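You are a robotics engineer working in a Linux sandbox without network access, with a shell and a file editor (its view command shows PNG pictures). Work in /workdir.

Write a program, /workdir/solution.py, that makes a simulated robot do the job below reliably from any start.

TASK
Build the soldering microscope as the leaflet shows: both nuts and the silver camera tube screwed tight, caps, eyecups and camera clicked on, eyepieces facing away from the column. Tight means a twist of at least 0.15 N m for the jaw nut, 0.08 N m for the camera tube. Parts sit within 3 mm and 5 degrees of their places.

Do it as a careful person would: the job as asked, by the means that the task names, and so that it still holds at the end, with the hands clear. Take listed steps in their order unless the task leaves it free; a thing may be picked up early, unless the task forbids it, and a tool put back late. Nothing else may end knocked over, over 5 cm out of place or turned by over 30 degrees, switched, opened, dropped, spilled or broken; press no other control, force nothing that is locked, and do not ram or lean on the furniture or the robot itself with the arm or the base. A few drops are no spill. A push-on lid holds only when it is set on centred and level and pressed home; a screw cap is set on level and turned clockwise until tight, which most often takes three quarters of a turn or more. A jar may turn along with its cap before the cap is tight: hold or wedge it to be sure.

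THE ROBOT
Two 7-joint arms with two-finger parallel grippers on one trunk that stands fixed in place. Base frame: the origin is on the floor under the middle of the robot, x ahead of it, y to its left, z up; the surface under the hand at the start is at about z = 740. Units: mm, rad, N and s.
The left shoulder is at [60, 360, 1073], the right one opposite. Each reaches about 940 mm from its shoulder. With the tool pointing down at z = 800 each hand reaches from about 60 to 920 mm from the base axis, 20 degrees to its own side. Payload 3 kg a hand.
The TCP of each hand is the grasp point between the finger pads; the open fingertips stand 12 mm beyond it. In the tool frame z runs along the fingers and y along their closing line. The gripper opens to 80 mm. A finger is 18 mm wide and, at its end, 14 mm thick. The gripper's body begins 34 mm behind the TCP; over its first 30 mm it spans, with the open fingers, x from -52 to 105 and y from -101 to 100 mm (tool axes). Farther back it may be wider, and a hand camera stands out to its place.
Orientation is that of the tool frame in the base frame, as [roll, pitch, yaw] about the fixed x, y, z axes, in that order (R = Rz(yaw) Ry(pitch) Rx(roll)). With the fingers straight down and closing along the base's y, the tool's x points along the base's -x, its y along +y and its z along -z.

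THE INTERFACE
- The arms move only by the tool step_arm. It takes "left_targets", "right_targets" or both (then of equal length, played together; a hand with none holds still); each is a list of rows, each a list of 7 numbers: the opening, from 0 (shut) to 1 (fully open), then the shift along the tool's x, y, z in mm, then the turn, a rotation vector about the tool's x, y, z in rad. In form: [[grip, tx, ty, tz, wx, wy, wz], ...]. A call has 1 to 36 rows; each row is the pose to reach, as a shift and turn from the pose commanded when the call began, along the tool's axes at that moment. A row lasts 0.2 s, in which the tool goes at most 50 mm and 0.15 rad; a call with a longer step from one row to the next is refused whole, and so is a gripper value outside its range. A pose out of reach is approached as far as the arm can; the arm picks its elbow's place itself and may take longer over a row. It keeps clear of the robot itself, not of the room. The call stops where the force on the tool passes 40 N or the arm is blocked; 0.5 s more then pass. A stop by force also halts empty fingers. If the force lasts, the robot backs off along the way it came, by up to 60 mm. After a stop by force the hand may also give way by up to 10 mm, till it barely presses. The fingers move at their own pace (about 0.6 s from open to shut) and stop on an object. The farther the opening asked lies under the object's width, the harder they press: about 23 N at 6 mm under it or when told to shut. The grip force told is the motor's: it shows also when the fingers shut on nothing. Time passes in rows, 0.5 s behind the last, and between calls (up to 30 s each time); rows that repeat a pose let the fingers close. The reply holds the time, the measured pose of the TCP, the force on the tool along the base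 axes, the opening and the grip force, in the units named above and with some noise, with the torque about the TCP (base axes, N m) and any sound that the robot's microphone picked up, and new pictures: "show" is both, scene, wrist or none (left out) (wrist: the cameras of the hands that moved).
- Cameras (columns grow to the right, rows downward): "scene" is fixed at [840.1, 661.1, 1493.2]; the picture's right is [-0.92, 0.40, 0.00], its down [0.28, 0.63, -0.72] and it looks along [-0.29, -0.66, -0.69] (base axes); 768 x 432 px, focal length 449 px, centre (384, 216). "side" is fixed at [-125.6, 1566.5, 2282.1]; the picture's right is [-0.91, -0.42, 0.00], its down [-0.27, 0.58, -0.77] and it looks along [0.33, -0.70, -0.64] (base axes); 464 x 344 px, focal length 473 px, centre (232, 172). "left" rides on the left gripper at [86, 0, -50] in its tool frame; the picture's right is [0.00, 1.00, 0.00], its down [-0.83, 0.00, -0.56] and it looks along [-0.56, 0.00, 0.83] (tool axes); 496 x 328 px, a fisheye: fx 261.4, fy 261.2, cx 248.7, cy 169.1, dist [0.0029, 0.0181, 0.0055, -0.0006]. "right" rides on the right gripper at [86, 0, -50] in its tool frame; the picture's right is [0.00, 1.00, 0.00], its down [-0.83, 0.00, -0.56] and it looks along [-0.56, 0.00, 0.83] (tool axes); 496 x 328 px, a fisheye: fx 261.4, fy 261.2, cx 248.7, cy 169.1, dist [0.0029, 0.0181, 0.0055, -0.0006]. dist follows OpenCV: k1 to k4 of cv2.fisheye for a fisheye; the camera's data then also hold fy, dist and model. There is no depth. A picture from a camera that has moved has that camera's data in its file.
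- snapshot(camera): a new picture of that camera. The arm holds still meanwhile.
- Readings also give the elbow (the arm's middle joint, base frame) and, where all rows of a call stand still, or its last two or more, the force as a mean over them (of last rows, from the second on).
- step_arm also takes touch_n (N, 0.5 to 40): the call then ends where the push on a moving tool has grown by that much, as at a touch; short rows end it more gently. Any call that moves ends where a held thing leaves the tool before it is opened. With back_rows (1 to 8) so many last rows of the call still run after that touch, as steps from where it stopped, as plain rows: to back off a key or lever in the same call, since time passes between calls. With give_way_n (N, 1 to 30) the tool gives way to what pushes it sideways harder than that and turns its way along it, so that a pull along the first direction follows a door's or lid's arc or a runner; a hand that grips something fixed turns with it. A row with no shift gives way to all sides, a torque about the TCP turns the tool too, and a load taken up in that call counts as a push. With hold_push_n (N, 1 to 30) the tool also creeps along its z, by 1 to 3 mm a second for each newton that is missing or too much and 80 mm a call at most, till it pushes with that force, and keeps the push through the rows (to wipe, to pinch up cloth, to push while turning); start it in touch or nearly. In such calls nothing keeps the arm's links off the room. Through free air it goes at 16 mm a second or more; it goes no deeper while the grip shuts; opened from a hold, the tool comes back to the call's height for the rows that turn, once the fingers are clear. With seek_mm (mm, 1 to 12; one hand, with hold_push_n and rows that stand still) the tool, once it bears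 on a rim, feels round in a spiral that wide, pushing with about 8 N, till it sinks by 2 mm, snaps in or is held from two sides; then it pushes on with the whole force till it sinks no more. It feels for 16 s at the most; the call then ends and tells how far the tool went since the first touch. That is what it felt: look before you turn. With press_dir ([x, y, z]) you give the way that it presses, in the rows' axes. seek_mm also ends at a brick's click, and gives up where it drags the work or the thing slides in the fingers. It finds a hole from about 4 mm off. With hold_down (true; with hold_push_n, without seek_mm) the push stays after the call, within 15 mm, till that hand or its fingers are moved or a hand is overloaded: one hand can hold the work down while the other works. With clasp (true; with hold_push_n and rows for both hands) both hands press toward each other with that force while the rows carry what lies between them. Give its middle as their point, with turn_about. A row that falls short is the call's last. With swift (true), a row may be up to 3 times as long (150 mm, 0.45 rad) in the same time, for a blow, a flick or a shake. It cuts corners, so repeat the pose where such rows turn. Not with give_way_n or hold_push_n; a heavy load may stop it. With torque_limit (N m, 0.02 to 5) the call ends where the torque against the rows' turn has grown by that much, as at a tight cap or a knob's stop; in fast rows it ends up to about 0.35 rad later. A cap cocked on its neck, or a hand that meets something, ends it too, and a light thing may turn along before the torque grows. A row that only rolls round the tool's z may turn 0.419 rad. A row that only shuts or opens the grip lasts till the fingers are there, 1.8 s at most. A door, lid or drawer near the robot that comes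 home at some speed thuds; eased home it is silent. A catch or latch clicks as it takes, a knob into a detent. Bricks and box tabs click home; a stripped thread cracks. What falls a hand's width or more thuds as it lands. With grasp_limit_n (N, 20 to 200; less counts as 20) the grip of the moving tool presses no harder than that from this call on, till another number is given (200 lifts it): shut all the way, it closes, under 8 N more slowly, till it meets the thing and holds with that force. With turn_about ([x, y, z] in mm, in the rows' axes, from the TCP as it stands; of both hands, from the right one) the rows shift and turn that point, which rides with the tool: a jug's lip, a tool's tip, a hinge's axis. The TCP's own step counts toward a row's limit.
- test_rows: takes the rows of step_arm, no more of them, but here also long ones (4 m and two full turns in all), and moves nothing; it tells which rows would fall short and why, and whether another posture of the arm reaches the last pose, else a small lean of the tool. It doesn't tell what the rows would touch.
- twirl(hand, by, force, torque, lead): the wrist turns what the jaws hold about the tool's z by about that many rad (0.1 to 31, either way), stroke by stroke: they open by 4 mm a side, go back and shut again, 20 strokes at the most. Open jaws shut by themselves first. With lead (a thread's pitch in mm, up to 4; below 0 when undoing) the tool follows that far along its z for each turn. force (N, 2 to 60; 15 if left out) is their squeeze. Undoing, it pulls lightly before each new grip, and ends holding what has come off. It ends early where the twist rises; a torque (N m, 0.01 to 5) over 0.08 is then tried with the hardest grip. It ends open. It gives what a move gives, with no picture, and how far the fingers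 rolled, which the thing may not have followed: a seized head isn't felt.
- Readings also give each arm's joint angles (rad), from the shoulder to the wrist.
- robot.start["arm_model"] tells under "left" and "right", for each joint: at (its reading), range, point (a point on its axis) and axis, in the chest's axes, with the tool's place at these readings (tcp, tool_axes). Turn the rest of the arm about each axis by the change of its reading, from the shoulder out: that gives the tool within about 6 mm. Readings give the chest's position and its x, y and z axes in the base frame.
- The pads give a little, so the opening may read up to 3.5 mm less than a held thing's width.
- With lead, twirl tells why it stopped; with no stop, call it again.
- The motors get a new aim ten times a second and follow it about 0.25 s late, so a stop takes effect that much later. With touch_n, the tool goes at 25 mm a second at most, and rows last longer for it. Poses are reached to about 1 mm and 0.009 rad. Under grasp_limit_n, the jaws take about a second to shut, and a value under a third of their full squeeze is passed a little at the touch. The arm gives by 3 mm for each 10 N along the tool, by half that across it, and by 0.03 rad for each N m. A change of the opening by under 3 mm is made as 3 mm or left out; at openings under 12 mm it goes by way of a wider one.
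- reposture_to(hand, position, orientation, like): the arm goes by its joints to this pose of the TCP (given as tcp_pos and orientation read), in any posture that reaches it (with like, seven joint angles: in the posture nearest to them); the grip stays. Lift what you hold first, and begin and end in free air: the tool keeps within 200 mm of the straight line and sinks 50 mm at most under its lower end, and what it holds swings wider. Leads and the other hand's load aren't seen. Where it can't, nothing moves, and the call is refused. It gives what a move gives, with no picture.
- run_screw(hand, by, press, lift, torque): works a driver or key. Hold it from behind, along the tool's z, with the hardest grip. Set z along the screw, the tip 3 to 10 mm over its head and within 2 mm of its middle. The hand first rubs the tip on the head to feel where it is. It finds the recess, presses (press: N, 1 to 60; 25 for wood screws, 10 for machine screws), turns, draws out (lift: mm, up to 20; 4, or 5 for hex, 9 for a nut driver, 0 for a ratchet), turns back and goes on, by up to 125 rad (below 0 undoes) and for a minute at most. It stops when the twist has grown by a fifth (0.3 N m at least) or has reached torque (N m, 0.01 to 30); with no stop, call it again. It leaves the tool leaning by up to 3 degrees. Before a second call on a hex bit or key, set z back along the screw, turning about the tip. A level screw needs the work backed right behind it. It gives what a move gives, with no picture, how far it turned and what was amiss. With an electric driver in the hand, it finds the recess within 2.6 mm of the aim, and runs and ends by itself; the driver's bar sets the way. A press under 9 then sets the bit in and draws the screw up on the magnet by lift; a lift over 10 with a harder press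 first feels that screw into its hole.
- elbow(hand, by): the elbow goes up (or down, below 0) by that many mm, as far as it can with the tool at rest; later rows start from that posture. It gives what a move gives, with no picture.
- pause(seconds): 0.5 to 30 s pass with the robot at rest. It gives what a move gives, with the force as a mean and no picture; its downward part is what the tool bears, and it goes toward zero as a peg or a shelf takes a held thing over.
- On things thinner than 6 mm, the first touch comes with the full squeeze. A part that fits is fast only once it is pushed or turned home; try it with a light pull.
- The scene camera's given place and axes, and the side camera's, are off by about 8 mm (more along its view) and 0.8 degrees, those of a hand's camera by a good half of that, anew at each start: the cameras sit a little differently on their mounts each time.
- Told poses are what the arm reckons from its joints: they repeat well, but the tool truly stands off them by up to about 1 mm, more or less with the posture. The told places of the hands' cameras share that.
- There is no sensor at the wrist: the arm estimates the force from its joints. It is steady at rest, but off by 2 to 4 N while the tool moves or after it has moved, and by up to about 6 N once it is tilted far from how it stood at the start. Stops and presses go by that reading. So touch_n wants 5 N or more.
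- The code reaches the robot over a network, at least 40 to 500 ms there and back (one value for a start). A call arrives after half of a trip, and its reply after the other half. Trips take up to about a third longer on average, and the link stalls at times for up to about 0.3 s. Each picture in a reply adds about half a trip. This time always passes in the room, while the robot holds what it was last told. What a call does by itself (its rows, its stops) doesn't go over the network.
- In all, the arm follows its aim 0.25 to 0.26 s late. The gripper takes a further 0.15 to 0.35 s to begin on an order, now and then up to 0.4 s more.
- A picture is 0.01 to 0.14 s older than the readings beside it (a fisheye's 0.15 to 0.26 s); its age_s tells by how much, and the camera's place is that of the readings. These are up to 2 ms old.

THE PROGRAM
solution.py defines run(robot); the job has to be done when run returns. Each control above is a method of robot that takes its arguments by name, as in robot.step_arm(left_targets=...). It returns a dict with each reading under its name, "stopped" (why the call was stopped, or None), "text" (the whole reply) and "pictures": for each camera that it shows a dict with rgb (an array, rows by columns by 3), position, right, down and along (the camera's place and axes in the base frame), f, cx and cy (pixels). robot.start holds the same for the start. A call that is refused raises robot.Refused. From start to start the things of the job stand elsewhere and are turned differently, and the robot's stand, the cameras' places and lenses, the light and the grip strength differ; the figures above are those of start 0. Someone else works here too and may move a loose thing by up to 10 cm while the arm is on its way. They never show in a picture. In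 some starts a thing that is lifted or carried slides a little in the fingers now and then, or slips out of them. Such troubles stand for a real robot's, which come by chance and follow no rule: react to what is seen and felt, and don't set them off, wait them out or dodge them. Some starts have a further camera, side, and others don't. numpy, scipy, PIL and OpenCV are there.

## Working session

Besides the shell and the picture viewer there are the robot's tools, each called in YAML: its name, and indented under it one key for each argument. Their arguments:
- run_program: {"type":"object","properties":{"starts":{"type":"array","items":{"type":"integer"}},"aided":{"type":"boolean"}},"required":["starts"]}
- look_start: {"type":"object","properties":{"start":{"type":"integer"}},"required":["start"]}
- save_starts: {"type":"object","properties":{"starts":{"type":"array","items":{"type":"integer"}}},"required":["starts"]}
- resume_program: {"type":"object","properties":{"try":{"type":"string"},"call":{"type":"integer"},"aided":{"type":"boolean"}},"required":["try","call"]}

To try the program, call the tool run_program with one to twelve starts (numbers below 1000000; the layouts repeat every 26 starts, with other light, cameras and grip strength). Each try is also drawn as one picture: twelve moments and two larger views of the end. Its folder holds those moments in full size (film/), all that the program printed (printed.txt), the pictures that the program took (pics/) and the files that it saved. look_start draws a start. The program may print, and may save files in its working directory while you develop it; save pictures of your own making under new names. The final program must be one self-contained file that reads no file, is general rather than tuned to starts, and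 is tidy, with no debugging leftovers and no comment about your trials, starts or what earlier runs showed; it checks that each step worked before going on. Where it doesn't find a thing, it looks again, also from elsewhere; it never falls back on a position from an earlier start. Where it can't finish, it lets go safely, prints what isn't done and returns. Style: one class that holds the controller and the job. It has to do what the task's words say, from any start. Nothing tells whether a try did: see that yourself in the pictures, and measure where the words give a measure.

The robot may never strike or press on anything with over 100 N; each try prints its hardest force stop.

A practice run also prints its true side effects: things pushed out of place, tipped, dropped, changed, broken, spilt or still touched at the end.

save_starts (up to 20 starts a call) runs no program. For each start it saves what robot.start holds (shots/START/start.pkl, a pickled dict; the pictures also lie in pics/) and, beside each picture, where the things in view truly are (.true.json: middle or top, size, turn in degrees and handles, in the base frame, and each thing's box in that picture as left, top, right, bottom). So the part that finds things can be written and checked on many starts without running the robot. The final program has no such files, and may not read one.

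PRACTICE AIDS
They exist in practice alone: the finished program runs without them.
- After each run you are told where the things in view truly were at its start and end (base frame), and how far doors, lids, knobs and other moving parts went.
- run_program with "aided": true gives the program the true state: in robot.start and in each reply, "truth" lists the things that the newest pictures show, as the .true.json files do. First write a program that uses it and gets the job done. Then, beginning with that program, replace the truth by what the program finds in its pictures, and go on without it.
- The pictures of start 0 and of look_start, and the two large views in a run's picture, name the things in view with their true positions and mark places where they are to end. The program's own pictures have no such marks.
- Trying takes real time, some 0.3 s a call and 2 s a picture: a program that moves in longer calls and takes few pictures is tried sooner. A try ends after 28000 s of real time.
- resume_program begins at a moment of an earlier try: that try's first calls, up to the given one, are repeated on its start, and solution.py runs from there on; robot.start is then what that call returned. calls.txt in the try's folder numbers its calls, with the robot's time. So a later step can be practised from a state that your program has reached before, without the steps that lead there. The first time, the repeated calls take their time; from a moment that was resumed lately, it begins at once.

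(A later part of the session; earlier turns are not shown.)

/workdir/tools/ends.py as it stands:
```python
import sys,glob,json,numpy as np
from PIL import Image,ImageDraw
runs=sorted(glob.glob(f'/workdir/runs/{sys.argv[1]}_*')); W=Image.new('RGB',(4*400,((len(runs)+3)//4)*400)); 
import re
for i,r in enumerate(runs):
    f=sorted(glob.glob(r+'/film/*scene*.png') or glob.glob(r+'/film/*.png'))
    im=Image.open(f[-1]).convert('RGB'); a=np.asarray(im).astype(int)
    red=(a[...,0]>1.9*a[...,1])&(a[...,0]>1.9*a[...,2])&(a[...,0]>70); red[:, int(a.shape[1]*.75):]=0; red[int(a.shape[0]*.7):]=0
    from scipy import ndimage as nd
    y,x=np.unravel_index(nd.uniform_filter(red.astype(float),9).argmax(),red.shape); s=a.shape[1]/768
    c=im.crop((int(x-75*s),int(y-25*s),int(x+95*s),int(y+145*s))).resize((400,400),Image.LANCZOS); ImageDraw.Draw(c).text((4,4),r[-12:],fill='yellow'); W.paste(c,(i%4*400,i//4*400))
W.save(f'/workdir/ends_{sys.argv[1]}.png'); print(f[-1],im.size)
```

run_program:
  starts: [187,188,189,190,191,192,193,194,195,196,197,198]

```text
start 187: the program ran to its end; ended at 2116 s after 948 calls; force stops 0; side effects: none; picture: runs/054_start187/film.png
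truly, at the start (base frame, mm): microscope base middle [550.0, -35.0, 775.0], turned -89.0 degrees; board holder middle [495.0, 279.0, 758.0], turned -90.0 degrees; phone circuit board middle [431.0, 130.0, 754.0], turned -82.0 degrees; holder jaw middle [421.0, 337.0, 745.0], turned -112.0 degrees; holder jaw middle [651.0, 249.0, 745.0], turned -6.0 degrees; square column middle [600.0, 109.0, 845.0], turned -85.0 degrees; height sleeve middle [511.0, 104.0, 775.0], turned 126.0 degrees; focus arm middle [783.0, 282.0, 769.0], turned -179.0 degrees; ring light middle [422.0, -462.0, 758.0], turned 88.0 degrees; objective lens middle [386.0, -258.0, 754.0], turned -8.0 degrees; microscope head middle [672.0, -209.0, 806.0], turned -82.0 degrees; eyepiece middle [737.0, 24.0, 763.0], turned -64.0 degrees; eyepiece middle [651.0, -300.0, 763.0], turned -12.0 degrees; jaw nut middle [354.0, 57.0, 747.0], turned -7.0 degrees; jaw nut middle [358.0, 144.0, 747.0], turned -13.0 degrees; column cap middle [794.0, 29.0, 748.0], turned 126.0 degrees
truly, at the end (base frame, mm): microscope base middle [550.0, -35.0, 775.0], turned -89.0 degrees; board holder middle [525.0, -36.0, 778.0], turned -89.0 degrees; phone circuit board middle [524.0, -36.0, 780.0], turned 91.0 degrees; holder jaw middle [525.0, -80.0, 785.0], turned -89.0 degrees; holder jaw middle [524.0, 6.0, 785.0], turned 91.0 degrees; square column middle [634.0, -34.0, 860.0], turned -89.0 degrees; height sleeve middle [634.0, -34.0, 845.0], turned 136.0 degrees; focus arm middle [571.0, -35.0, 908.0], turned -89.0 degrees; ring light middle [525.0, -36.0, 886.0], turned -149.0 degrees; objective lens middle [525.0, -36.0, 901.0], turned 9.0 degrees; microscope head middle [513.0, -36.0, 956.0], turned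 -90.0 degrees; eyepiece middle [472.0, -5.0, 1012.0], turned -105.0 degrees; eyepiece middle [473.0, -67.0, 1012.0], turned 79.0 degrees; jaw nut middle [524.0, 11.0, 797.0], turned -12.0 degrees; jaw nut middle [525.0, -83.0, 797.0], turned -79.0 degrees; column cap middle [633.0, -33.0, 956.0], turned -179.0 degrees
#52 SEARCH ['jaw'] [419. 334.]; #79 ASIDE cap [ 490. -235.]; #157 TROUBLE the jaw is not in the fingers; #161 SEARCH ['jaw'] [419. 334.]; #211 TROUBLE the jaw is not in the fingers; #213 SEARCH ['jaw'] [654. 249.]; #366 SCREWED first nut True 0.16 turned 39.5; #482 SCREWED second nut True 0.32 turned 39.9; #513 TROUBLE the sleeve is not where it was; #513 SEARCH ['sleeve'] [510. 105.]; #523 SEARCH ['sleeve'] [566. 186.]; #790 SCREWED tube True 0.15 turned 20.9
calls 948 clock 2116.1 cpu 357

start 188: the program ran to its end; ended at 2426 s after 1005 calls; force stops 0; side effects: none; picture: runs/054_start188/film.png
truly, at the start (base frame, mm): microscope base middle [648.0, -57.0, 775.0], turned -88.0 degrees; board holder middle [602.0, 237.0, 758.0], turned -93.0 degrees; phone circuit board middle [528.0, 88.0, 754.0], turned -98.0 degrees; holder jaw middle [730.0, 288.0, 745.0], turned -104.0 degrees; holder jaw middle [516.0, 208.0, 745.0], turned 133.0 degrees; square column middle [838.0, 120.0, 845.0], turned -60.0 degrees; height sleeve middle [734.0, 193.0, 775.0], turned 142.0 degrees; focus arm middle [873.0, 263.0, 769.0], turned 121.0 degrees; ring light middle [826.0, -403.0, 758.0], turned -93.0 degrees; objective lens middle [733.0, -373.0, 754.0], turned -21.0 degrees; microscope head middle [744.0, -225.0, 806.0], turned -90.0 degrees; eyepiece middle [846.0, 25.0, 763.0], turned -9.0 degrees; eyepiece middle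 [521.0, -454.0, 763.0], turned 55.0 degrees; jaw nut middle [461.0, 132.0, 747.0], turned -58.0 degrees; jaw nut middle [851.0, -60.0, 747.0], turned -106.0 degrees; column cap middle [487.0, 288.0, 748.0], turned -72.0 degrees
truly, at the end (base frame, mm): microscope base middle [649.0, -58.0, 775.0], turned -88.0 degrees; board holder middle [624.0, -59.0, 778.0], turned 92.0 degrees; phone circuit board middle [624.0, -59.0, 780.0], turned -88.0 degrees; holder jaw middle [623.0, -17.0, 785.0], turned 92.0 degrees; holder jaw middle [625.0, -102.0, 785.0], turned -88.0 degrees; square column middle [733.0, -54.0, 860.0], turned 2.0 degrees; height sleeve middle [734.0, -54.0, 845.0], turned 112.0 degrees; focus arm middle [670.0, -56.0, 908.0], turned -88.0 degrees; ring light middle [623.0, -57.0, 886.0], turned -61.0 degrees; objective lens middle [622.0, -56.0, 901.0], turned 26.0 degrees; microscope head middle [609.0, -56.0, 956.0], turned -89.0 degrees; eyepiece middle [568.0, -25.0, 1012.0], turned 138.0 degrees; eyepiece middle [569.0, -87.0, 1012.0], turned 116.0 degrees; jaw nut middle [625.0, -106.0, 797.0], turned -3.0 degrees; jaw nut middle [622.0, -12.0, 797.0], turned 70.0 degrees; column cap middle [731.0, -53.0, 956.0], turned -88.0 degrees
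#51 SEARCH ['jaw'] [728. 284.]; #59 SEARCH ['jaw'] [513. 210.]; #76 ASIDE eyepiece [556. 395.]; #312 SCREWED first nut True 0.19 turned 39.7; #428 SCREWED second nut True 0.14 turned 39.8; #494 ASIDE arm [556. 215.]; #735 SCREWED tube True 0.31 turned 21.1; #851 not in: first cup; #866 not in: first cup; #881 not in: first cup; #896 not in: first cup; #898 TROUBLE it does not go on; #898 ASIDE cup [ 593. -319.]
calls 1005 clock 2426.0 cpu 333

start 189: the program ran to its end; ended at 1977 s after 910 calls; force stops 0; side effects: none; picture: runs/054_start189/film.png
truly, at the start (base frame, mm): microscope base middle [663.0, 62.0, 775.0], turned -93.0 degrees; board holder middle [638.0, 356.0, 758.0], turned 130.0 degrees; phone circuit board middle [595.0, 210.0, 754.0], turned -108.0 degrees; holder jaw middle [532.0, 361.0, 745.0], turned 80.0 degrees; holder jaw middle [634.0, 495.0, 745.0], turned -125.0 degrees; square column middle [754.0, 214.0, 845.0], turned -86.0 degrees; height sleeve middle [565.0, -96.0, 775.0], turned 1.0 degrees; focus arm middle [766.0, 405.0, 769.0], turned 175.0 degrees; ring light middle [780.0, -332.0, 758.0], turned -76.0 degrees; objective lens middle [685.0, -286.0, 754.0], turned 75.0 degrees; microscope head middle [785.0, -110.0, 806.0], turned -108.0 degrees; eyepiece middle [652.0, -130.0, 763.0], turned -99.0 degrees; eyepiece middle [533.0, -185.0, 763.0], turned -179.0 degrees; jaw nut middle [482.0, 283.0, 747.0], turned 35.0 degrees; jaw nut middle [685.0, 214.0, 747.0], turned -167.0 degrees; column cap middle [464.0, 340.0, 748.0], turned -111.0 degrees
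truly, at the end (base frame, mm): microscope base middle [663.0, 61.0, 775.0], turned -93.0 degrees; board holder middle [638.0, 62.0, 778.0], turned 87.0 degrees; phone circuit board middle [639.0, 62.0, 780.0], turned 87.0 degrees; holder jaw middle [641.0, 104.0, 785.0], turned 87.0 degrees; holder jaw middle [636.0, 19.0, 785.0], turned -93.0 degrees; square column middle [747.0, 58.0, 860.0], turned -93.0 degrees; height sleeve middle [748.0, 58.0, 845.0], turned -76.0 degrees; focus arm middle [684.0, 61.0, 908.0], turned -93.0 degrees; ring light middle [639.0, 64.0, 886.0], turned -63.0 degrees; objective lens middle [639.0, 64.0, 901.0], turned 105.0 degrees; microscope head middle [627.0, 65.0, 956.0], turned -92.0 degrees; eyepiece middle [585.0, 35.0, 1012.0], turned -34.0 degrees; eyepiece middle [587.0, 97.0, 1012.0], turned -101.0 degrees; jaw nut middle [636.0, 15.0, 797.0], turned -43.0 degrees; jaw nut middle [641.0, 109.0, 797.0], turned 42.0 degrees; column cap middle [746.0, 59.0, 956.0], turned -3.0 degrees
#50 SEARCH ['jaw'] [631. 492.]; #148 TROUBLE the jaw is not where it was; #150 SEARCH ['jaw'] [532. 364.]; #158 SEARCH ['jaw'] [556. 427.]; #331 SCREWED first nut True 0.12 turned 44.4; #463 SCREWED second nut True 0.12 turned 42.9; #754 SCREWED tube True 0.2 turned 21.1
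calls 910 clock 1977.1 cpu 314

start 190: the program ran to its end; ended at 2241 s after 1055 calls; force stops 0; side effects: none; picture: runs/054_start190/film.png
truly, at the start (base frame, mm): microscope base middle [607.0, 55.0, 775.0], turned -96.0 degrees; board holder middle [554.0, 506.0, 758.0], turned -172.0 degrees; phone circuit board middle [437.0, 228.0, 754.0], turned -86.0 degrees; holder jaw middle [601.0, 261.0, 745.0], turned 167.0 degrees; holder jaw middle [453.0, 349.0, 745.0], turned 136.0 degrees; square column middle [687.0, 209.0, 845.0], turned -82.0 degrees; height sleeve middle [790.0, 190.0, 775.0], turned 131.0 degrees; focus arm middle [750.0, 327.0, 769.0], turned 79.0 degrees; ring light middle [562.0, -178.0, 758.0], turned -157.0 degrees; objective lens middle [597.0, -328.0, 754.0], turned -154.0 degrees; microscope head middle [666.0, -108.0, 806.0], turned -89.0 degrees; eyepiece middle [747.0, -220.0, 763.0], turned 174.0 degrees; eyepiece middle [807.0, 129.0, 763.0], turned 175.0 degrees; jaw nut middle [566.0, 365.0, 747.0], turned 50.0 degrees; jaw nut middle [497.0, -75.0, 747.0], turned -130.0 degrees; column cap middle [410.0, 117.0, 748.0], turned 161.0 degrees
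truly, at the end (base frame, mm): microscope base middle [607.0, 55.0, 775.0], turned -96.0 degrees; board holder middle [582.0, 57.0, 778.0], turned 84.0 degrees; phone circuit board middle [582.0, 58.0, 780.0], turned -96.0 degrees; holder jaw middle [587.0, 99.0, 785.0], turned 84.0 degrees; holder jaw middle [577.0, 15.0, 785.0], turned -96.0 degrees; square column middle [691.0, 46.0, 860.0], turned -96.0 degrees; height sleeve middle [691.0, 46.0, 845.0], turned 126.0 degrees; focus arm middle [628.0, 53.0, 908.0], turned -96.0 degrees; ring light middle [582.0, 57.0, 886.0], turned 167.0 degrees; objective lens middle [582.0, 57.0, 901.0], turned -116.0 degrees; microscope head middle [570.0, 59.0, 956.0], turned -95.0 degrees; eyepiece middle [527.0, 32.0, 1012.0], turned -129.0 degrees; eyepiece middle [532.0, 93.0, 1012.0], turned 93.0 degrees; jaw nut middle [577.0, 11.0, 797.0], turned -83.0 degrees; jaw nut middle [587.0, 104.0, 797.0], turned -125.0 degrees; column cap middle [690.0, 46.0, 956.0], turned 174.0 degrees
#53 SEARCH ['jaw'] [597. 263.]; #124 TROUBLE the jaw is not where it was; #126 SEARCH ['jaw'] [449. 353.]; #134 SEARCH ['jaw'] [514. 345.]; #481 SCREWED first nut True 0.16 turned 41.3; #596 SCREWED second nut True 0.15 turned 39.6; #799 ASIDE tube [ 570. -163.]; #900 SCREWED tube True 0.22 turned 21.2
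calls 1055 clock 2241.0 cpu 304

start 191: the program ran to its end; ended at 1999 s after 906 calls; force stops 0; side effects: none; picture: runs/054_start191/film.png
truly, at the start (base frame, mm): microscope base middle [649.0, 65.0, 775.0], turned -90.0 degrees; board holder middle [670.0, 348.0, 758.0], turned 85.0 degrees; phone circuit board middle [590.0, 211.0, 754.0], turned -109.0 degrees; holder jaw middle [506.0, 266.0, 745.0], turned -49.0 degrees; holder jaw middle [472.0, 119.0, 745.0], turned 2.0 degrees; square column middle [867.0, 146.0, 845.0], turned -61.0 degrees; height sleeve middle [737.0, 219.0, 775.0], turned -114.0 degrees; focus arm middle [840.0, 341.0, 769.0], turned 94.0 degrees; ring light middle [548.0, -196.0, 758.0], turned 83.0 degrees; objective lens middle [752.0, -365.0, 754.0], turned -44.0 degrees; microscope head middle [744.0, -125.0, 806.0], turned -90.0 degrees; eyepiece middle [747.0, -217.0, 763.0], turned 179.0 degrees; eyepiece middle [473.0, -137.0, 763.0], turned 55.0 degrees; jaw nut middle [636.0, -145.0, 747.0], turned -101.0 degrees; jaw nut middle [850.0, 16.0, 747.0], turned -178.0 degrees; column cap middle [587.0, 344.0, 748.0], turned -174.0 degrees
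truly, at the end (base frame, mm): microscope base middle [649.0, 64.0, 775.0], turned -90.0 degrees; board holder middle [624.0, 64.0, 778.0], turned 89.0 degrees; phone circuit board middle [624.0, 65.0, 780.0], turned 89.0 degrees; holder jaw middle [623.0, 21.0, 785.0], turned -91.0 degrees; holder jaw middle [624.0, 107.0, 785.0], turned 90.0 degrees; square column middle [733.0, 64.0, 860.0], turned -90.0 degrees; height sleeve middle [734.0, 64.0, 845.0], turned 140.0 degrees; focus arm middle [670.0, 65.0, 908.0], turned -90.0 degrees; ring light middle [623.0, 65.0, 886.0], turned 84.0 degrees; objective lens middle [624.0, 66.0, 901.0], turned 0.0 degrees; microscope head middle [612.0, 66.0, 956.0], turned -92.0 degrees; eyepiece middle [572.0, 98.0, 1012.0], turned -117.0 degrees; eyepiece middle [570.0, 36.0, 1012.0], turned 169.0 degrees; jaw nut middle [623.0, 17.0, 797.0], turned -102.0 degrees; jaw nut middle [624.0, 111.0, 797.0], turned 28.0 degrees; column cap middle [732.0, 64.0, 956.0], turned 180.0 degrees
#50 SEARCH ['jaw'] [508. 263.]; #66 TROUBLE the holder is not in the fingers; #68 SEARCH ['holder'] [671. 378.]; #138 TROUBLE the jaw is not in the fingers; #140 SEARCH ['jaw'] [508. 263.]; #328 SCREWED first nut True 0.12 turned 41.8; #446 SCREWED second nut True 0.11 turned 39.5; #617 slid lens [-1  6 -1]; #674 slid tube [-15  10 -20]; #752 SCREWED tube True 0.18 turned 21.4
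calls 906 clock 1998.6 cpu 299

start 192: the program ran to its end; ended at 1738 s after 844 calls; force stops 0; side effects: none; picture: runs/054_start192/film.png
truly, at the start (base frame, mm): microscope base middle [697.0, -65.0, 775.0], turned -94.0 degrees; board holder middle [627.0, 145.0, 758.0], turned -77.0 degrees; phone circuit board middle [498.0, 117.0, 754.0], turned -92.0 degrees; holder jaw middle [520.0, 192.0, 745.0], turned -115.0 degrees; holder jaw middle [546.0, 332.0, 745.0], turned 69.0 degrees; square column middle [779.0, 111.0, 845.0], turned -108.0 degrees; height sleeve middle [852.0, 288.0, 775.0], turned 130.0 degrees; focus arm middle [730.0, 260.0, 769.0], turned -179.0 degrees; ring light middle [832.0, -348.0, 758.0], turned -170.0 degrees; objective lens middle [486.0, -355.0, 754.0], turned -99.0 degrees; microscope head middle [689.0, -276.0, 806.0], turned -106.0 degrees; eyepiece middle [527.0, -84.0, 763.0], turned -30.0 degrees; eyepiece middle [703.0, -383.0, 763.0], turned 160.0 degrees; jaw nut middle [462.0, -45.0, 747.0], turned -97.0 degrees; jaw nut middle [519.0, 48.0, 747.0], turned 33.0 degrees; column cap middle [853.0, 196.0, 748.0], turned -126.0 degrees
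truly, at the end (base frame, mm): microscope base middle [697.0, -65.0, 775.0], turned -94.0 degrees; board holder middle [672.0, -63.0, 778.0], turned 86.0 degrees; phone circuit board middle [673.0, -63.0, 780.0], turned -94.0 degrees; holder jaw middle [669.0, -106.0, 785.0], turned -93.0 degrees; holder jaw middle [675.0, -19.0, 785.0], turned 86.0 degrees; square column middle [781.0, -70.0, 860.0], turned -4.0 degrees; height sleeve middle [781.0, -70.0, 845.0], turned 157.0 degrees; focus arm middle [718.0, -66.0, 908.0], turned -94.0 degrees; ring light middle [672.0, -63.0, 886.0], turned -158.0 degrees; objective lens middle [673.0, -63.0, 901.0], turned -71.0 degrees; microscope head middle [661.0, -62.0, 956.0], turned -94.0 degrees; eyepiece middle [622.0, -28.0, 1012.0], turned -148.0 degrees; eyepiece middle [618.0, -90.0, 1012.0], turned -99.0 degrees; jaw nut middle [676.0, -16.0, 797.0], turned -116.0 degrees; jaw nut middle [669.0, -110.0, 797.0], turned -89.0 degrees; column cap middle [780.0, -70.0, 956.0], turned -94.0 degrees
#48 SEARCH ['jaw'] [519. 189.]; #274 SCREWED first nut True 0.12 turned 39.7; #404 SCREWED second nut True 0.14 turned 43.5; #689 SCREWED tube True 0.19 turned 21.2
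calls 844 clock 1738.4 cpu 302

start 193: the program ran to its end; ended at 2192 s after 1050 calls; force stops 0; side effects: none; picture: runs/054_start193/film.png
truly, at the start (base frame, mm): microscope base middle [713.0, 61.0, 775.0], turned -90.0 degrees; board holder middle [627.0, 457.0, 758.0], turned -93.0 degrees; phone circuit board middle [591.0, 235.0, 754.0], turned -58.0 degrees; holder jaw middle [617.0, 336.0, 745.0], turned -169.0 degrees; holder jaw middle [558.0, 373.0, 745.0], turned 171.0 degrees; square column middle [911.0, 105.0, 845.0], turned -100.0 degrees; height sleeve middle [704.0, 198.0, 775.0], turned 37.0 degrees; focus arm middle [877.0, 400.0, 769.0], turned 173.0 degrees; ring light middle [857.0, -149.0, 758.0], turned -114.0 degrees; objective lens middle [676.0, -355.0, 754.0], turned -112.0 degrees; microscope head middle [701.0, -150.0, 806.0], turned -97.0 degrees; eyepiece middle [834.0, -233.0, 763.0], turned 104.0 degrees; eyepiece middle [517.0, -287.0, 763.0], turned 52.0 degrees; jaw nut middle [533.0, 154.0, 747.0], turned 106.0 degrees; jaw nut middle [644.0, -62.0, 747.0], turned 62.0 degrees; column cap middle [812.0, 192.0, 748.0], turned -172.0 degrees
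truly, at the end (base frame, mm): microscope base middle [713.0, 61.0, 775.0], turned -90.0 degrees; board holder middle [688.0, 60.0, 778.0], turned -90.0 degrees; phone circuit board middle [688.0, 60.0, 780.0], turned -90.0 degrees; holder jaw middle [688.0, 17.0, 785.0], turned -89.0 degrees; holder jaw middle [687.0, 103.0, 785.0], turned 90.0 degrees; square column middle [797.0, 61.0, 860.0], turned -180.0 degrees; height sleeve middle [798.0, 61.0, 845.0], turned -7.0 degrees; focus arm middle [734.0, 61.0, 908.0], turned -90.0 degrees; ring light middle [687.0, 60.0, 886.0], turned -126.0 degrees; objective lens middle [686.0, 61.0, 901.0], turned -80.0 degrees; microscope head middle [674.0, 61.0, 956.0], turned -89.0 degrees; eyepiece middle [633.0, 29.0, 1012.0], turned 63.0 degrees; eyepiece middle [633.0, 91.0, 1012.0], turned 115.0 degrees; jaw nut middle [688.0, 13.0, 797.0], turned 177.0 degrees; jaw nut middle [688.0, 107.0, 797.0], turned 58.0 degrees; column cap middle [796.0, 61.0, 956.0], turned -90.0 degrees
#372 SCREWED first nut True 0.19 turned 39.7; #485 SCREWED second nut True 0.12 turned 39.7; #517 TROUBLE the sleeve is not where it was; #517 SEARCH ['sleeve'] [704. 197.]; #526 SEARCH ['sleeve'] [777. 265.]; #568 ASIDE arm [560. 350.]; #852 SCREWED tube True 0.27 turned 21.4; #872 TROUBLE the left hand stopped short: out of reach; #946 slid eyepiece [ 4 -4 -4]
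calls 1050 clock 2192.3 cpu 311

start 194: the program ran to its end; ended at 1911 s after 840 calls; force stops 1, the hardest at 40 N; side effects: none; picture: runs/054_start194/film.png
truly, at the start (base frame, mm): microscope base middle [693.0, 17.0, 775.0], turned -87.0 degrees; board holder middle [638.0, 260.0, 758.0], turned 116.0 degrees; phone circuit board middle [509.0, 173.0, 754.0], turned -95.0 degrees; holder jaw middle [516.0, 269.0, 745.0], turned 13.0 degrees; holder jaw middle [468.0, 449.0, 745.0], turned -104.0 degrees; square column middle [819.0, 186.0, 845.0], turned -81.0 degrees; height sleeve middle [544.0, 458.0, 775.0], turned 84.0 degrees; focus arm middle [761.0, 407.0, 769.0], turned -176.0 degrees; ring light middle [700.0, -377.0, 758.0], turned -90.0 degrees; objective lens middle [560.0, -285.0, 754.0], turned 79.0 degrees; microscope head middle [793.0, -143.0, 806.0], turned -86.0 degrees; eyepiece middle [475.0, -199.0, 763.0], turned 61.0 degrees; eyepiece middle [535.0, -365.0, 763.0], turned 96.0 degrees; jaw nut middle [454.0, 350.0, 747.0], turned -11.0 degrees; jaw nut middle [486.0, -52.0, 747.0], turned 135.0 degrees; column cap middle [524.0, 78.0, 748.0], turned -95.0 degrees
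truly, at the end (base frame, mm): microscope base middle [693.0, 17.0, 775.0], turned -87.0 degrees; board holder middle [668.0, 16.0, 778.0], turned 93.0 degrees; phone circuit board middle [668.0, 16.0, 780.0], turned -88.0 degrees; holder jaw middle [670.0, -27.0, 785.0], turned -88.0 degrees; holder jaw middle [666.0, 60.0, 785.0], turned 92.0 degrees; square column middle [777.0, 22.0, 860.0], turned -87.0 degrees; height sleeve middle [777.0, 21.0, 845.0], turned 117.0 degrees; focus arm middle [714.0, 19.0, 908.0], turned -87.0 degrees; ring light middle [668.0, 17.0, 886.0], turned -57.0 degrees; objective lens middle [668.0, 17.0, 901.0], turned 83.0 degrees; microscope head middle [656.0, 17.0, 956.0], turned -87.0 degrees; eyepiece middle [614.0, 45.0, 1012.0], turned 107.0 degrees; eyepiece middle [617.0, -16.0, 1012.0], turned -123.0 degrees; jaw nut middle [670.0, -31.0, 797.0], turned -26.0 degrees; jaw nut middle [666.0, 63.0, 797.0], turned 165.0 degrees; column cap middle [776.0, 21.0, 956.0], turned -87.0 degrees
#49 SEARCH ['jaw'] [467. 445.]; #281 SCREWED first nut True 0.14 turned 39.5; #395 SCREWED second nut True 0.25 turned 39.9; #682 SCREWED tube True 0.27 turned 21.3; #778 TROUBLE the right hand stopped short: stopped in row 1 (right hand): the force on the tool passed its limit at 40 N (the readings are from after the stop); the commanded pose is now the measured one
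calls 840 clock 1911.3 cpu 261

start 195: the program ran to its end; ended at 2210 s after 1002 calls; force stops 0; side effects: none; picture: runs/054_start195/film.png
truly, at the start (base frame, mm): microscope base middle [641.0, -34.0, 775.0], turned -84.0 degrees; board holder middle [684.0, 326.0, 758.0], turned 145.0 degrees; phone circuit board middle [511.0, 115.0, 754.0], turned -78.0 degrees; holder jaw middle [611.0, 140.0, 745.0], turned -145.0 degrees; holder jaw middle [518.0, 327.0, 745.0], turned -106.0 degrees; square column middle [851.0, 61.0, 845.0], turned -111.0 degrees; height sleeve middle [579.0, -176.0, 775.0], turned 51.0 degrees; focus arm middle [847.0, 271.0, 769.0], turned 177.0 degrees; ring light middle [713.0, -437.0, 758.0], turned -72.0 degrees; objective lens middle [519.0, -315.0, 754.0], turned -62.0 degrees; microscope head middle [749.0, -267.0, 806.0], turned -68.0 degrees; eyepiece middle [875.0, -60.0, 763.0], turned -69.0 degrees; eyepiece middle [588.0, -326.0, 763.0], turned -171.0 degrees; jaw nut middle [513.0, -202.0, 747.0], turned -119.0 degrees; jaw nut middle [680.0, -173.0, 747.0], turned -110.0 degrees; column cap middle [496.0, 205.0, 748.0], turned -141.0 degrees
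truly, at the end (base frame, mm): microscope base middle [641.0, -33.0, 775.0], turned -84.0 degrees; board holder middle [616.0, -35.0, 778.0], turned 95.0 degrees; phone circuit board middle [616.0, -35.0, 780.0], turned -85.0 degrees; holder jaw middle [612.0, 8.0, 785.0], turned 95.0 degrees; holder jaw middle [619.0, -78.0, 785.0], turned -85.0 degrees; square column middle [725.0, -25.0, 860.0], turned -174.0 degrees; height sleeve middle [726.0, -25.0, 845.0], turned 56.0 degrees; focus arm middle [662.0, -31.0, 908.0], turned -84.0 degrees; ring light middle [615.0, -36.0, 886.0], turned -175.0 degrees; objective lens middle [615.0, -36.0, 901.0], turned -41.0 degrees; microscope head middle [603.0, -37.0, 956.0], turned -84.0 degrees; eyepiece middle [764.0, -636.0, 753.0], turned 90.0 degrees; eyepiece middle [588.0, -326.0, 763.0], turned -171.0 degrees; jaw nut middle [620.0, -82.0, 797.0], turned -92.0 degrees; jaw nut middle [611.0, 11.0, 797.0], turned -99.0 degrees; column cap middle [724.0, -25.0, 956.0], turned -174.0 degrees
Stopped, as a eyepiece is not found. Not done: first eyepiece, second eyepiece, first cup, second cup.
t recent call last):
  File "solution.py", line 2614, in g
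    try: return f(*a)
                ~^^^^
  File "solution.py", line 2511, in do
    plan = self.prepare(step)
  File "solution.py", line 2489, in prepare
    self.account_for_parts()
    ~~~~~~~~~~~~~~~~~~~~~~^^
  File "solution.py", line 1677, in account_for_parts
    self.search(kind)
    ~~~~~~~~~~~^^^^^^
  File "solution.py", line 1672, in search
    raise LookupError(f"a {kind} is not found")
LookupError: a eyepiece is not found

calls 1002 clock 2210.0 cpu 359

start 196: the program ran to its end; ended at 2038 s after 958 calls; force stops 0; side effects: none; picture: runs/054_start196/film.png
truly, at the start (base frame, mm): microscope base middle [750.0, 49.0, 775.0], turned -92.0 degrees; board holder middle [595.0, 357.0, 758.0], turned -89.0 degrees; phone circuit board middle [561.0, 174.0, 754.0], turned -76.0 degrees; holder jaw middle [520.0, 334.0, 745.0], turned -31.0 degrees; holder jaw middle [601.0, 535.0, 745.0], turned -113.0 degrees; square column middle [854.0, 196.0, 845.0], turned -103.0 degrees; height sleeve middle [749.0, 206.0, 775.0], turned -125.0 degrees; focus arm middle [816.0, 359.0, 769.0], turned -119.0 degrees; ring light middle [832.0, -322.0, 758.0], turned 51.0 degrees; objective lens middle [642.0, -146.0, 754.0], turned 170.0 degrees; microscope head middle [812.0, -143.0, 806.0], turned -127.0 degrees; eyepiece middle [544.0, -259.0, 763.0], turned -111.0 degrees; eyepiece middle [570.0, -14.0, 763.0], turned 109.0 degrees; jaw nut middle [558.0, 78.0, 747.0], turned 54.0 degrees; jaw nut middle [522.0, -32.0, 747.0], turned 95.0 degrees; column cap middle [655.0, 258.0, 748.0], turned -111.0 degrees
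truly, at the end (base frame, mm): microscope base middle [750.0, 49.0, 775.0], turned -92.0 degrees; board holder middle [725.0, 51.0, 778.0], turned -92.0 degrees; phone circuit board middle [726.0, 51.0, 780.0], turned -92.0 degrees; holder jaw middle [723.0, 7.0, 785.0], turned -92.0 degrees; holder jaw middle [727.0, 94.0, 785.0], turned 88.0 degrees; square column middle [834.0, 47.0, 860.0], turned -92.0 degrees; height sleeve middle [835.0, 47.0, 845.0], turned -66.0 degrees; focus arm middle [771.0, 49.0, 908.0], turned -92.0 degrees; ring light middle [725.0, 51.0, 886.0], turned 92.0 degrees; objective lens middle [726.0, 51.0, 901.0], turned -178.0 degrees; microscope head middle [714.0, 52.0, 956.0], turned -91.0 degrees; eyepiece middle [673.0, 22.0, 1012.0], turned -59.0 degrees; eyepiece middle [674.0, 84.0, 1012.0], turned 68.0 degrees; jaw nut middle [724.0, 4.0, 797.0], turned -22.0 degrees; jaw nut middle [727.0, 98.0, 797.0], turned 97.0 degrees; column cap middle [833.0, 47.0, 956.0], turned 88.0 degrees
#47 SEARCH ['jaw'] [599. 530.]; #56 SEARCH ['jaw'] [523. 332.]; #290 SCREWED first nut True 0.11 turned 41.8; #405 SCREWED second nut True 0.12 turned 39.5; #792 SCREWED tube True 0.12 turned 21.0
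calls 958 clock 2037.6 cpu 259

start 197: the program ran to its end; ended at 1878 s after 919 calls; force stops 0; side effects: none; picture: runs/054_start197/film.png
truly, at the start (base frame, mm): microscope base middle [626.0, 69.0, 775.0], turned -93.0 degrees; board holder middle [665.0, 357.0, 758.0], turned -87.0 degrees; phone circuit board middle [447.0, 239.0, 754.0], turned -88.0 degrees; holder jaw middle [470.0, 337.0, 745.0], turned 70.0 degrees; holder jaw middle [413.0, 398.0, 745.0], turned -113.0 degrees; square column middle [725.0, 219.0, 845.0], turned -85.0 degrees; height sleeve middle [756.0, 300.0, 775.0], turned -114.0 degrees; focus arm middle [841.0, 105.0, 769.0], turned -174.0 degrees; ring light middle [790.0, -304.0, 758.0], turned 142.0 degrees; objective lens middle [537.0, -266.0, 754.0], turned 119.0 degrees; microscope head middle [716.0, -162.0, 806.0], turned -91.0 degrees; eyepiece middle [556.0, 259.0, 763.0], turned -105.0 degrees; eyepiece middle [492.0, -163.0, 763.0], turned 166.0 degrees; jaw nut middle [471.0, 41.0, 747.0], turned 2.0 degrees; jaw nut middle [560.0, -131.0, 747.0], turned 41.0 degrees; column cap middle [561.0, 388.0, 748.0], turned -139.0 degrees
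truly, at the end (base frame, mm): microscope base middle [626.0, 69.0, 775.0], turned -93.0 degrees; board holder middle [601.0, 71.0, 778.0], turned 87.0 degrees; phone circuit board middle [601.0, 71.0, 780.0], turned -93.0 degrees; holder jaw middle [598.0, 28.0, 785.0], turned -93.0 degrees; holder jaw middle [603.0, 114.0, 785.0], turned 87.0 degrees; square column middle [710.0, 66.0, 860.0], turned -93.0 degrees; height sleeve middle [711.0, 66.0, 845.0], turned -162.0 degrees; focus arm middle [647.0, 69.0, 908.0], turned -93.0 degrees; ring light middle [600.0, 71.0, 886.0], turned -170.0 degrees; objective lens middle [600.0, 71.0, 901.0], turned 148.0 degrees; microscope head middle [589.0, 72.0, 956.0], turned -91.0 degrees; eyepiece middle [548.0, 103.0, 1012.0], turned -180.0 degrees; eyepiece middle [547.0, 41.0, 1012.0], turned -131.0 degrees; jaw nut middle [598.0, 24.0, 797.0], turned 17.0 degrees; jaw nut middle [603.0, 118.0, 797.0], turned 39.0 degrees; column cap middle [709.0, 66.0, 956.0], turned 177.0 degrees
#50 SEARCH ['jaw'] [472. 341.]; #68 ASIDE arm [430. 125.]; #119 TROUBLE the board is not in the fingers; #121 SEARCH ['board'] [654.   8.]; #140 ASIDE board [448. 239.]; #151 SEARCH ['board'] [448. 239.]; #355 SCREWED first nut True 0.12 turned 40.0; #466 SCREWED second nut True 0.14 turned 40.2; #750 SCREWED tube True 0.34 turned 21.5; #762 TROUBLE the camera is not where it was; #762 SEARCH ['camera'] [ 538. -378.]; #770 SEARCH ['camera'] [ 584. -407.]; #894 slid cup [1 7 0]
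calls 919 clock 1877.5 cpu 393

start 198: the program ran to its end; ended at 2240 s after 890 calls; force stops 0; side effects: none; picture: runs/054_start198/film.png
truly, at the start (base frame, mm): microscope base middle [594.0, -46.0, 775.0], turned -84.0 degrees; board holder middle [589.0, 255.0, 758.0], turned -103.0 degrees; phone circuit board middle [495.0, 140.0, 754.0], turned -95.0 degrees; holder jaw middle [564.0, 387.0, 745.0], turned -123.0 degrees; holder jaw middle [414.0, 187.0, 745.0], turned 86.0 degrees; square column middle [739.0, 132.0, 845.0], turned -101.0 degrees; height sleeve middle [849.0, 38.0, 775.0], turned 119.0 degrees; focus arm middle [730.0, 304.0, 769.0], turned 40.0 degrees; ring light middle [777.0, -377.0, 758.0], turned 117.0 degrees; objective lens middle [484.0, -459.0, 754.0], turned 89.0 degrees; microscope head middle [725.0, -213.0, 806.0], turned -86.0 degrees; eyepiece middle [639.0, -259.0, 763.0], turned -98.0 degrees; eyepiece middle [764.0, -109.0, 763.0], turned -132.0 degrees; jaw nut middle [561.0, 112.0, 747.0], turned -58.0 degrees; jaw nut middle [460.0, -182.0, 747.0], turned 89.0 degrees; column cap middle [427.0, -84.0, 748.0], turned 83.0 degrees
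truly, at the end (base frame, mm): microscope base middle [594.0, -46.0, 775.0], turned -84.0 degrees; board holder middle [569.0, -48.0, 778.0], turned -85.0 degrees; phone circuit board middle [569.0, -48.0, 780.0], turned -85.0 degrees; holder jaw middle [564.0, -6.0, 785.0], turned 95.0 degrees; holder jaw middle [573.0, -90.0, 785.0], turned -84.0 degrees; square column middle [677.0, -37.0, 860.0], turned -84.0 degrees; height sleeve middle [677.0, -37.0, 845.0], turned -161.0 degrees; focus arm middle [615.0, -44.0, 908.0], turned -84.0 degrees; ring light middle [569.0, -48.0, 886.0], turned 149.0 degrees; objective lens middle [569.0, -48.0, 901.0], turned 140.0 degrees; microscope head middle [557.0, -49.0, 956.0], turned -85.0 degrees; eyepiece middle [519.0, -84.0, 1012.0], turned -7.0 degrees; eyepiece middle [514.0, -22.0, 1012.0], turned 49.0 degrees; jaw nut middle [573.0, -95.0, 797.0], turned -141.0 degrees; jaw nut middle [564.0, -1.0, 797.0], turned 108.0 degrees; column cap middle [676.0, -37.0, 956.0], turned 95.0 degrees
#52 SEARCH ['jaw', 'tube'] [562. 384.]; #60 SEARCH ['jaw', 'tube'] [415. 191.]; #68 SEARCH ['tube'] [ 649. -424.]; #310 SCREWED first nut True 0.13 turned 43.2; #424 SCREWED second nut True 0.24 turned 39.6; #711 SCREWED tube True 0.24 turned 21.4; #729 TROUBLE the camera is not in the fingers; #731 SEARCH ['camera'] [ 450. -324.]; #834 slid cup [1 6 0]
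calls 890 clock 2240.3 cpu 312
```

```bash
cd /workdir && python tools/ends.py 054; cat runs/054_start195/brief.txt; echo; grep -n "before first eye" -A80 runs/054_start195/trace.txt | head -150
```

```text
/workdir/runs/054_start198/film/11_2240s.png (640, 400)
#50 SEARCH ['jaw'] [516. 323.]; #68 ASIDE eyepiece [588. 245.]; #301 SCREWED first nut True 0.21 turned 39.7; #411 SCREWED second nut True 0.3 turned 39.8; #476 slid arm [ 3 15 -1]; #534 heard: thud | stopped (right h; #534 TROUBLE the right arm was stopped: stopped (right hand): the held thing left the tool; the commanded pose is now the measured one; #535 SEARCH ['ring'] [ 694. -220.]; #544 SEARCH ['ring'] [ 721. -330.]; #725 SCREWED tube True 0.35 turned 21.2; #770 slid eyepiece [ 0 14  0]; #778 TROUBLE the eyepiece is not in the fingers; #780 heard: thud, thud; #780 SEARCH ['eyepiece'] [519. -77.]; #792 SEARCH ['eyepiece'] [875. -59.]; #827 SEARCH ['eyepiece'] [ 777. -630.]; #866 SEARCH ['eyepiece'] [ 773. -625.]; #871 SEARCH ['eyepiece'] [ 931. -414.]; #910 SEARCH ['eyepiece'] [ 928. -492.]; #914 SEARCH ['eyepiece'] [ 768. -616.]; #919 SEARCH ['eyepiece'] [ 910. -411.]; #958 SEARCH ['eyepiece'] [ 932. -415.]; #962 SEARCH ['eyepiece'] [ 762. -619.]; #998 SEARCH ['eyepiece'] [ 926. -407.]; #1002 TROUBLE EXC Traceback (most recent call last):
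  File "solution.py", line 2614, in g
    try: return f(*a)
                ~^^^^
  File "solution.py", line 2511, in do
    plan = self.prepare(step)
  File "solution.py", line 2489, in prepare
    self.account_for_parts()
    ~~~~~~~~~~~~~~~~~~~~~~^^
  File "solution.py", line 1677, in account_for_parts
    self.search(kind)
    ~~~~~~~~~~~^^^^^^
  File "solution.py", line 1672, in search
    raise LookupError(f"a {kind} is not found")
LookupError: a eyepiece is not found

1201:== before first eyepiece call 761 clock 1637.3 cpu 225
1202-* pick eyepiece [588. 245. 740.] left 0 [ 0.  0. 34.] 0.0 0.1 0.1
1203-  #762 repos r [] p=[ 329.6 -370.1 1299.9] F=[-0.1  0.8  0.2] Tz=-0.15 w=54.1 g=0.1 t=1640.5 
1204-  #763 repos l [] p=[588.2 245.1 843.9] F=[1.8 0.3 1.7] Tz=0.15 w=39.9 g=0.1 t=1643.4 
1205-  #764 step_ l ['show'] p=[588.2 245.3 843.9] F=[1.7 0.5 1.7] Tz=0.16 w=39.9 g=0.1 t=1644.7 
1206-  [314] pick eyepiece sup 0.71 seen 114 move [-0.09  1.1   0.09  0.   -0.   -0.  ]
1207-  #765 step_ l ['show'] p=[587.8 245.8 799.2] F=[0.2 0.  1.8] Tz=0.13 w=39.9 g=0.0 t=1646.3 
1208-  [315] pick eyepiece sup 0.63 seen 157 move [-0.01  0.12  0.3   0.    0.   -0.  ]
1209-  [316] pick eyepiece sup 0.67 seen 272 move [-0.09 -0.04  0.02  0.   -0.   -0.  ]
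1210-  #766 step_ l ['touch_n'] p=[587.8 246.3 774.8] F=[-1.3  1.   1.7] Tz=0.21 w=39.9 g=0.1 t=1648.2 
1211-  #767 step_ l [] p=[587.8 246.2 774.8] F=[-1.3  1.1  1.9] Tz=0.2 w=28.5 g=36.8 t=1649.7 
1212-  #768 step_ l [] p=[587.6 246.1 789.5] F=[-1.6 -0.9  0.9] Tz=0.03 w=27.9 g=36.9 t=1650.9 
1213-  #769 step_ l [] p=[587.4 246.4 844.2] F=[-0.8  1.4  0.2] Tz=0.04 w=27.9 g=37.3 t=1652.1 
1214-  #770 step_ l ['show'] p=[587.4 246.4 844.2] F=[-1.2  1.3  0.4] Tz=0.08 w=27.9 g=36.9 t=1653.3 
1215-  [317] centre_camera eyepiece sup 0.12 seen 151 move [ 0.08  0.05  0.29  0.   -0.17  0.  ]
1216-  [318] gauge eyepiece sup 0.11 seen 150 move [ 0.01  0.    0.01 -0.   -0.04  0.  ]
1217-  [319] gauge eyepiece sup 0.16 seen 159 move [ 2.47  0.    0.83  0.03 -5.8   0.  ]
1218-  [320] gauge eyepiece sup 0.18 seen 160 move [ 3.22 -0.06  0.2  -0.12 -6.7  -0.02]
1219-  [321] gauge eyepiece sup 0.43 seen 157 move [9.17 0.02 3.48 0.02 5.85 0.  ]
1220-  [322] gauge eyepiece sup 0.66 seen 158 move [ 8.07  0.01  5.22  0.02  0.11 -0.  ]
1221-  [323] gauge eyepiece sup 0.65 seen 158 move [ 3.07  0.01 -5.14  0.01 15.31 -0.  ]
1222-  [324] gauge eyepiece sup 0.65 seen 157 move [ 8.    0.01 -3.66  0.02  0.14 -0.  ]
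1223-  [325] gauge eyepiece sup 0.47 seen 158 move [ 10.69   0.01  -1.63   0.04 -10.94  -0.  ]
1224-  [326] gauge eyepiece sup 0.42 seen 160 move [1.53 0.02 4.09 0.07 5.61 0.01]
1225-  [327] gauge eyepiece sup 0.65 seen 159 move [ 0.21  0.01  5.19  0.02  0.06 -0.  ]
1226-  [328] gauge eyepiece sup 0.53 seen 160 move [  1.99   0.01   5.54   0.03 -12.91  -0.  ]
1227-  [329] gauge eyepiece sup 0.42 seen 157 move [ 0.43  0.01 -4.62  0.01  5.83  0.  ]
1228-  [330] gauge eyepiece sup 0.66 seen 158 move [ 0.15  0.01 -3.69  0.02  0.08 -0.  ]
1229-  [331] gauge eyepiece sup 0.66 seen 160 move [  4.82   0.01  -3.03   0.03 -15.1   -0.  ]
1230-  [332] gauge eyepiece sup 0.44 seen 157 move [-7.05 -0.   12.92  0.01 -1.45  0.  ]
1231-  [333] gauge eyepiece sup 0.41 seen 156 move [-5.95  0.01  4.44  0.01  5.12  0.  ]
1232-  [334] gauge eyepiece sup 0.65 seen 163 move [-7.67  0.    5.14  0.03 -0.01 -0.  ]
1233-  [335] gauge eyepiece sup 0.66 seen 159 move [ -5.06   0.01   3.41   0.02 -15.16   0.  ]
1234-  [336] gauge eyepiece sup 0.44 seen 157 move [-3.94  0.01 -5.27  0.01 -7.02  0.  ]
1235-  [337] gauge eyepiece sup 0.65 seen 159 move [ -2.78   0.01  -5.13   0.02 -15.15  -0.  ]
1236-* slid eyepiece [ 0.1 14.3  0.3]
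1237-  #771 repos l [] p=[587.5 247.  990.1] F=[ 0.1 -0.8 -1.1] Tz=-0.03 w=27.9 g=37.0 t=1656.7 
1238-  #772 repos l [] p=[ 518.9  -77.2 1170. ] F=[ 1.6  1.  -1.3] Tz=-0.04 w=23.6 g=31.8 t=1658.5 
1239-  #773 repos l [] p=[ 518.8  -76.3 1076.4] F=[ 0.7  0.4 -1.2] Tz=-0.14 w=23.6 g=32.0 t=1660.0 
1240-  #774 step_ l ['show'] p=[ 518.8  -76.4 1076.2] F=[ 0.7  0.2 -1.3] Tz=-0.12 w=23.6 g=32.0 t=1661.3 
1241-  #775 step_ l ['show'] p=[ 540.8 -134.7 1087.2] F=[-0.1  2.5 -1.4] Tz=-0.21 w=23.6 g=32.5 t=1663.3 
1242-  #776 step_ l ['show'] p=[ 480.9 -140.3 1043. ] F=[ 0.2 -0.7 -1.9] Tz=0.13 w=23.6 g=31.9 t=1664.9 
1243-  #777 step_ l [] p=[ 519.2  -76.7 1075.8] F=[ 0.3 -0.4 -1.2] Tz=-0.02 w=23.6 g=32.1 t=1666.2 
1244-  #778 pause r ['seconds'] p=[ 330.2 -369.9 1299.9] F=[-0.1  2.1 -1.2] Tz=-0.15 w=54.1 g=0.0 t=1667.9 
1245-* TROUBLE the eyepiece is not in the fingers
1246-  #779 pause r ['seconds'] p=[ 330.2 -369.9 1299.9] F=[-0.2  2.1 -1.1] Tz=-0.16 w=54.1 g=0.1 t=1669.6 
1247-  #780 step_ l [] p=[ 519.1  -76.8 1075.9] F=[ 0.9  0.1 -0.7] Tz=-0.04 w=39.6 g=0.1 t=1671.1 heard: thud, thud
1248-* SEARCH ['eyepiece'] [519. -77.]
1249-  #781 repos l [] p=[ 530.1  260.2 1226.7] F=[-0.5 -0.3  0.3] Tz=-0.13 w=39.6 g=0.1 t=1672.9 
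1250-  #782 repos l [] p=[ 329.8  411.1 1300.1] F=[0.9 2.  0.4] Tz=-0.02 w=39.6 g=0.1 t=1674.5 
1251-  #783 repos r [] p=[448.5 -33.5 985.2] F=[ 1.8  3.2 -2.1] Tz=0.0 w=54.1 g=0.0 t=1677.4 
1252-  #784 step_ r ['show'] p=[448.5 -33.7 985.3] F=[ 1.7  3.2 -2. ] Tz=0.0 w=54.1 g=0.0 t=1678.7 
1253-  #785 repos r [] p=[ 517.2  -78.3 1057.7] F=[ 0.8  0.5 -2.4] Tz=-0.11 w=54.1 g=0.0 t=1681.2 
1254-  #786 step_ r ['show'] p=[ 517.   -78.3 1057.8] F=[ 1.3  1.2 -1. ] Tz=-0.08 w=54.1 g=0.0 t=1682.5 
1255-  #787 repos r [] p=[ 474.6 -104.7  990.4] F=[-1.4  0.3 -3. ] Tz=-0.1 w=54.1 g=0.0 t=1684.8 
1256-  #788 repos r [] p=[ 474.1 -103.8  872.2] F=[ 1.2  1.  -1.2] Tz=-0.1 w=54.1 g=0.0 t=1686.1 
1257-  #789 step_ r ['show'] p=[ 474.1 -103.9  872.3] F=[ 1.1  0.9 -1.2] Tz=-0.11 w=54.1 g=0.0 t=1687.4 
1258-  #790 repos r [] p=[ 474.5 -105.2  990.2] F=[-0.2 -0.2 -0.7] Tz=-0.1 w=54.1 g=0.1 t=1688.9 
1259-  #791 repos r [] p=[ 526.1 -159.6  984.9] F=[ 0.3  1.3 -0.8] Tz=-0.18 w=54.1 g=0.0 t=1691.4 
1260-  #792 step_ r ['show'] p=[ 526.2 -159.4  984.9] F=[ 0.4  1.2 -0.9] Tz=-0.18 w=54.1 g=0.0 t=1692.7 
1261-  cand eyepiece 468,-77,-0d(1,0,0):0.25/115 503,83,1d(1,0,0):0.01/144 504,56,-1d(1,0,0):0.00/148 529,55,-0:0.00/117 533,-110,20d(1,0,0):0.00/225
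1262-* SEARCH ['eyepiece'] [875. -59.]
1263-  #793 repos r [] p=[ 329.7 -369.8 1299.6] F=[ 0.3  0.6 -1.4] Tz=-0.16 w=54.1 g=0.1 t=1701.6 
1264-  #794 repos l [] p=[ 393.4  323.1 1051.2] F=[-1.9  1.   2.7] Tz=0.05 w=39.6 g=0.0 t=1703.9 
1265-  #795 step_ l ['show'] p=[ 393.4  323.  1051.2] F=[-1.9  1.   2.7] Tz=0.06 w=39.6 g=0.1 t=1706.0 
1266-  #796 repos l [] p=[ 415.9   87.9 1051.3] F=[0.5 1.  0.6] Tz=0.12 w=39.6 g=0.1 t=1707.6 
1267-  #797 step_ l ['show'] p=[ 415.8   88.  1051.3] F=[0.5 0.9 0.7] Tz=0.12 w=39.6 g=0.0 t=1708.9 
1268-  #798 repos l [] p=[ 538.8   43.5 1071.4] F=[-1.2 -1.2  1.7] Tz=0.02 w=39.6 g=0.0 t=1711.2 
1269-  #799 step_ l ['show'] p=[ 538.6   43.6 1071.5] F=[-1.3 -1.2  1.8] Tz=0.03 w=39.6 g=0.1 t=1712.4 
1270-  #800 repos l [] p=[ 518.8  136.4 1047.9] F=[-0.1 -2.1  0.7] Tz=0.01 w=39.6 g=0.1 t=1714.5 
1271-  #801 step_ l ['show'] p=[ 519.2  136.7 1047.7] F=[-0.4 -1.8  1.5] Tz=-0.03 w=39.6 g=0.0 t=1715.8 
1272-  #802 repos l [] p=[ 775.2  104.1 1066.7] F=[-0.5  0.9  2.9] Tz=-0.04 w=39.6 g=0.1 t=1719.2 
1273-  #803 step_ l ['show'] p=[ 774.9  104.2 1066.7] F=[0.4 1.3 1.5] Tz=0.0 w=39.6 g=0.1 t=1720.4 
1274-  #804 repos l [] p=[ 679.1  354.  1093.6] F=[-0.4  0.1  3. ] Tz=0.1 w=39.6 g=0.0 t=1723.2 
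1275-  #805 step_ l ['show'] p=[ 679.2  353.6 1093.6] F=[-0.2  0.   3.2] Tz=0.07 w=39.6 g=0.0 t=1724.5 
1276-  #806 repos l [] p=[ 626.3  327.6 1050.7] F=[0.7 2.8 0.4] Tz=-0.07 w=39.6 g=0.0 t=1727.1 
1277-  #807 step_ l ['show'] p=[ 626.4  327.6 1050.9] F=[0.8 2.9 0.3] Tz=-0.07 w=39.6 g=0.0 t=1728.4 
1278-  #808 repos l [] p=[ 488.1  314.  1055.2] F=[0.2 1.7 0.1] Tz=0.08 w=39.6 g=0.1 t=1730.1 
1279-  #809 step_ l ['show'] p=[ 488.1  313.8 1054. ] F=[0.7 1.2 0.6] Tz=0.04 w=39.6 g=0.0 t=1731.4 
1280-  #810 repos l [] p=[ 329.7  409.7 1299.7] F=[ 0.9 -0.8  0.9] Tz=0.05 w=39.6 g=0.0 t=1733.7 
1281-  #811 repos r [] p=[ 360.8 -291.3 1050. ] F=[ 1.4  1.4 -0.3] Tz=0.07 w=54.1 g=0.1 t=1735.2 
```

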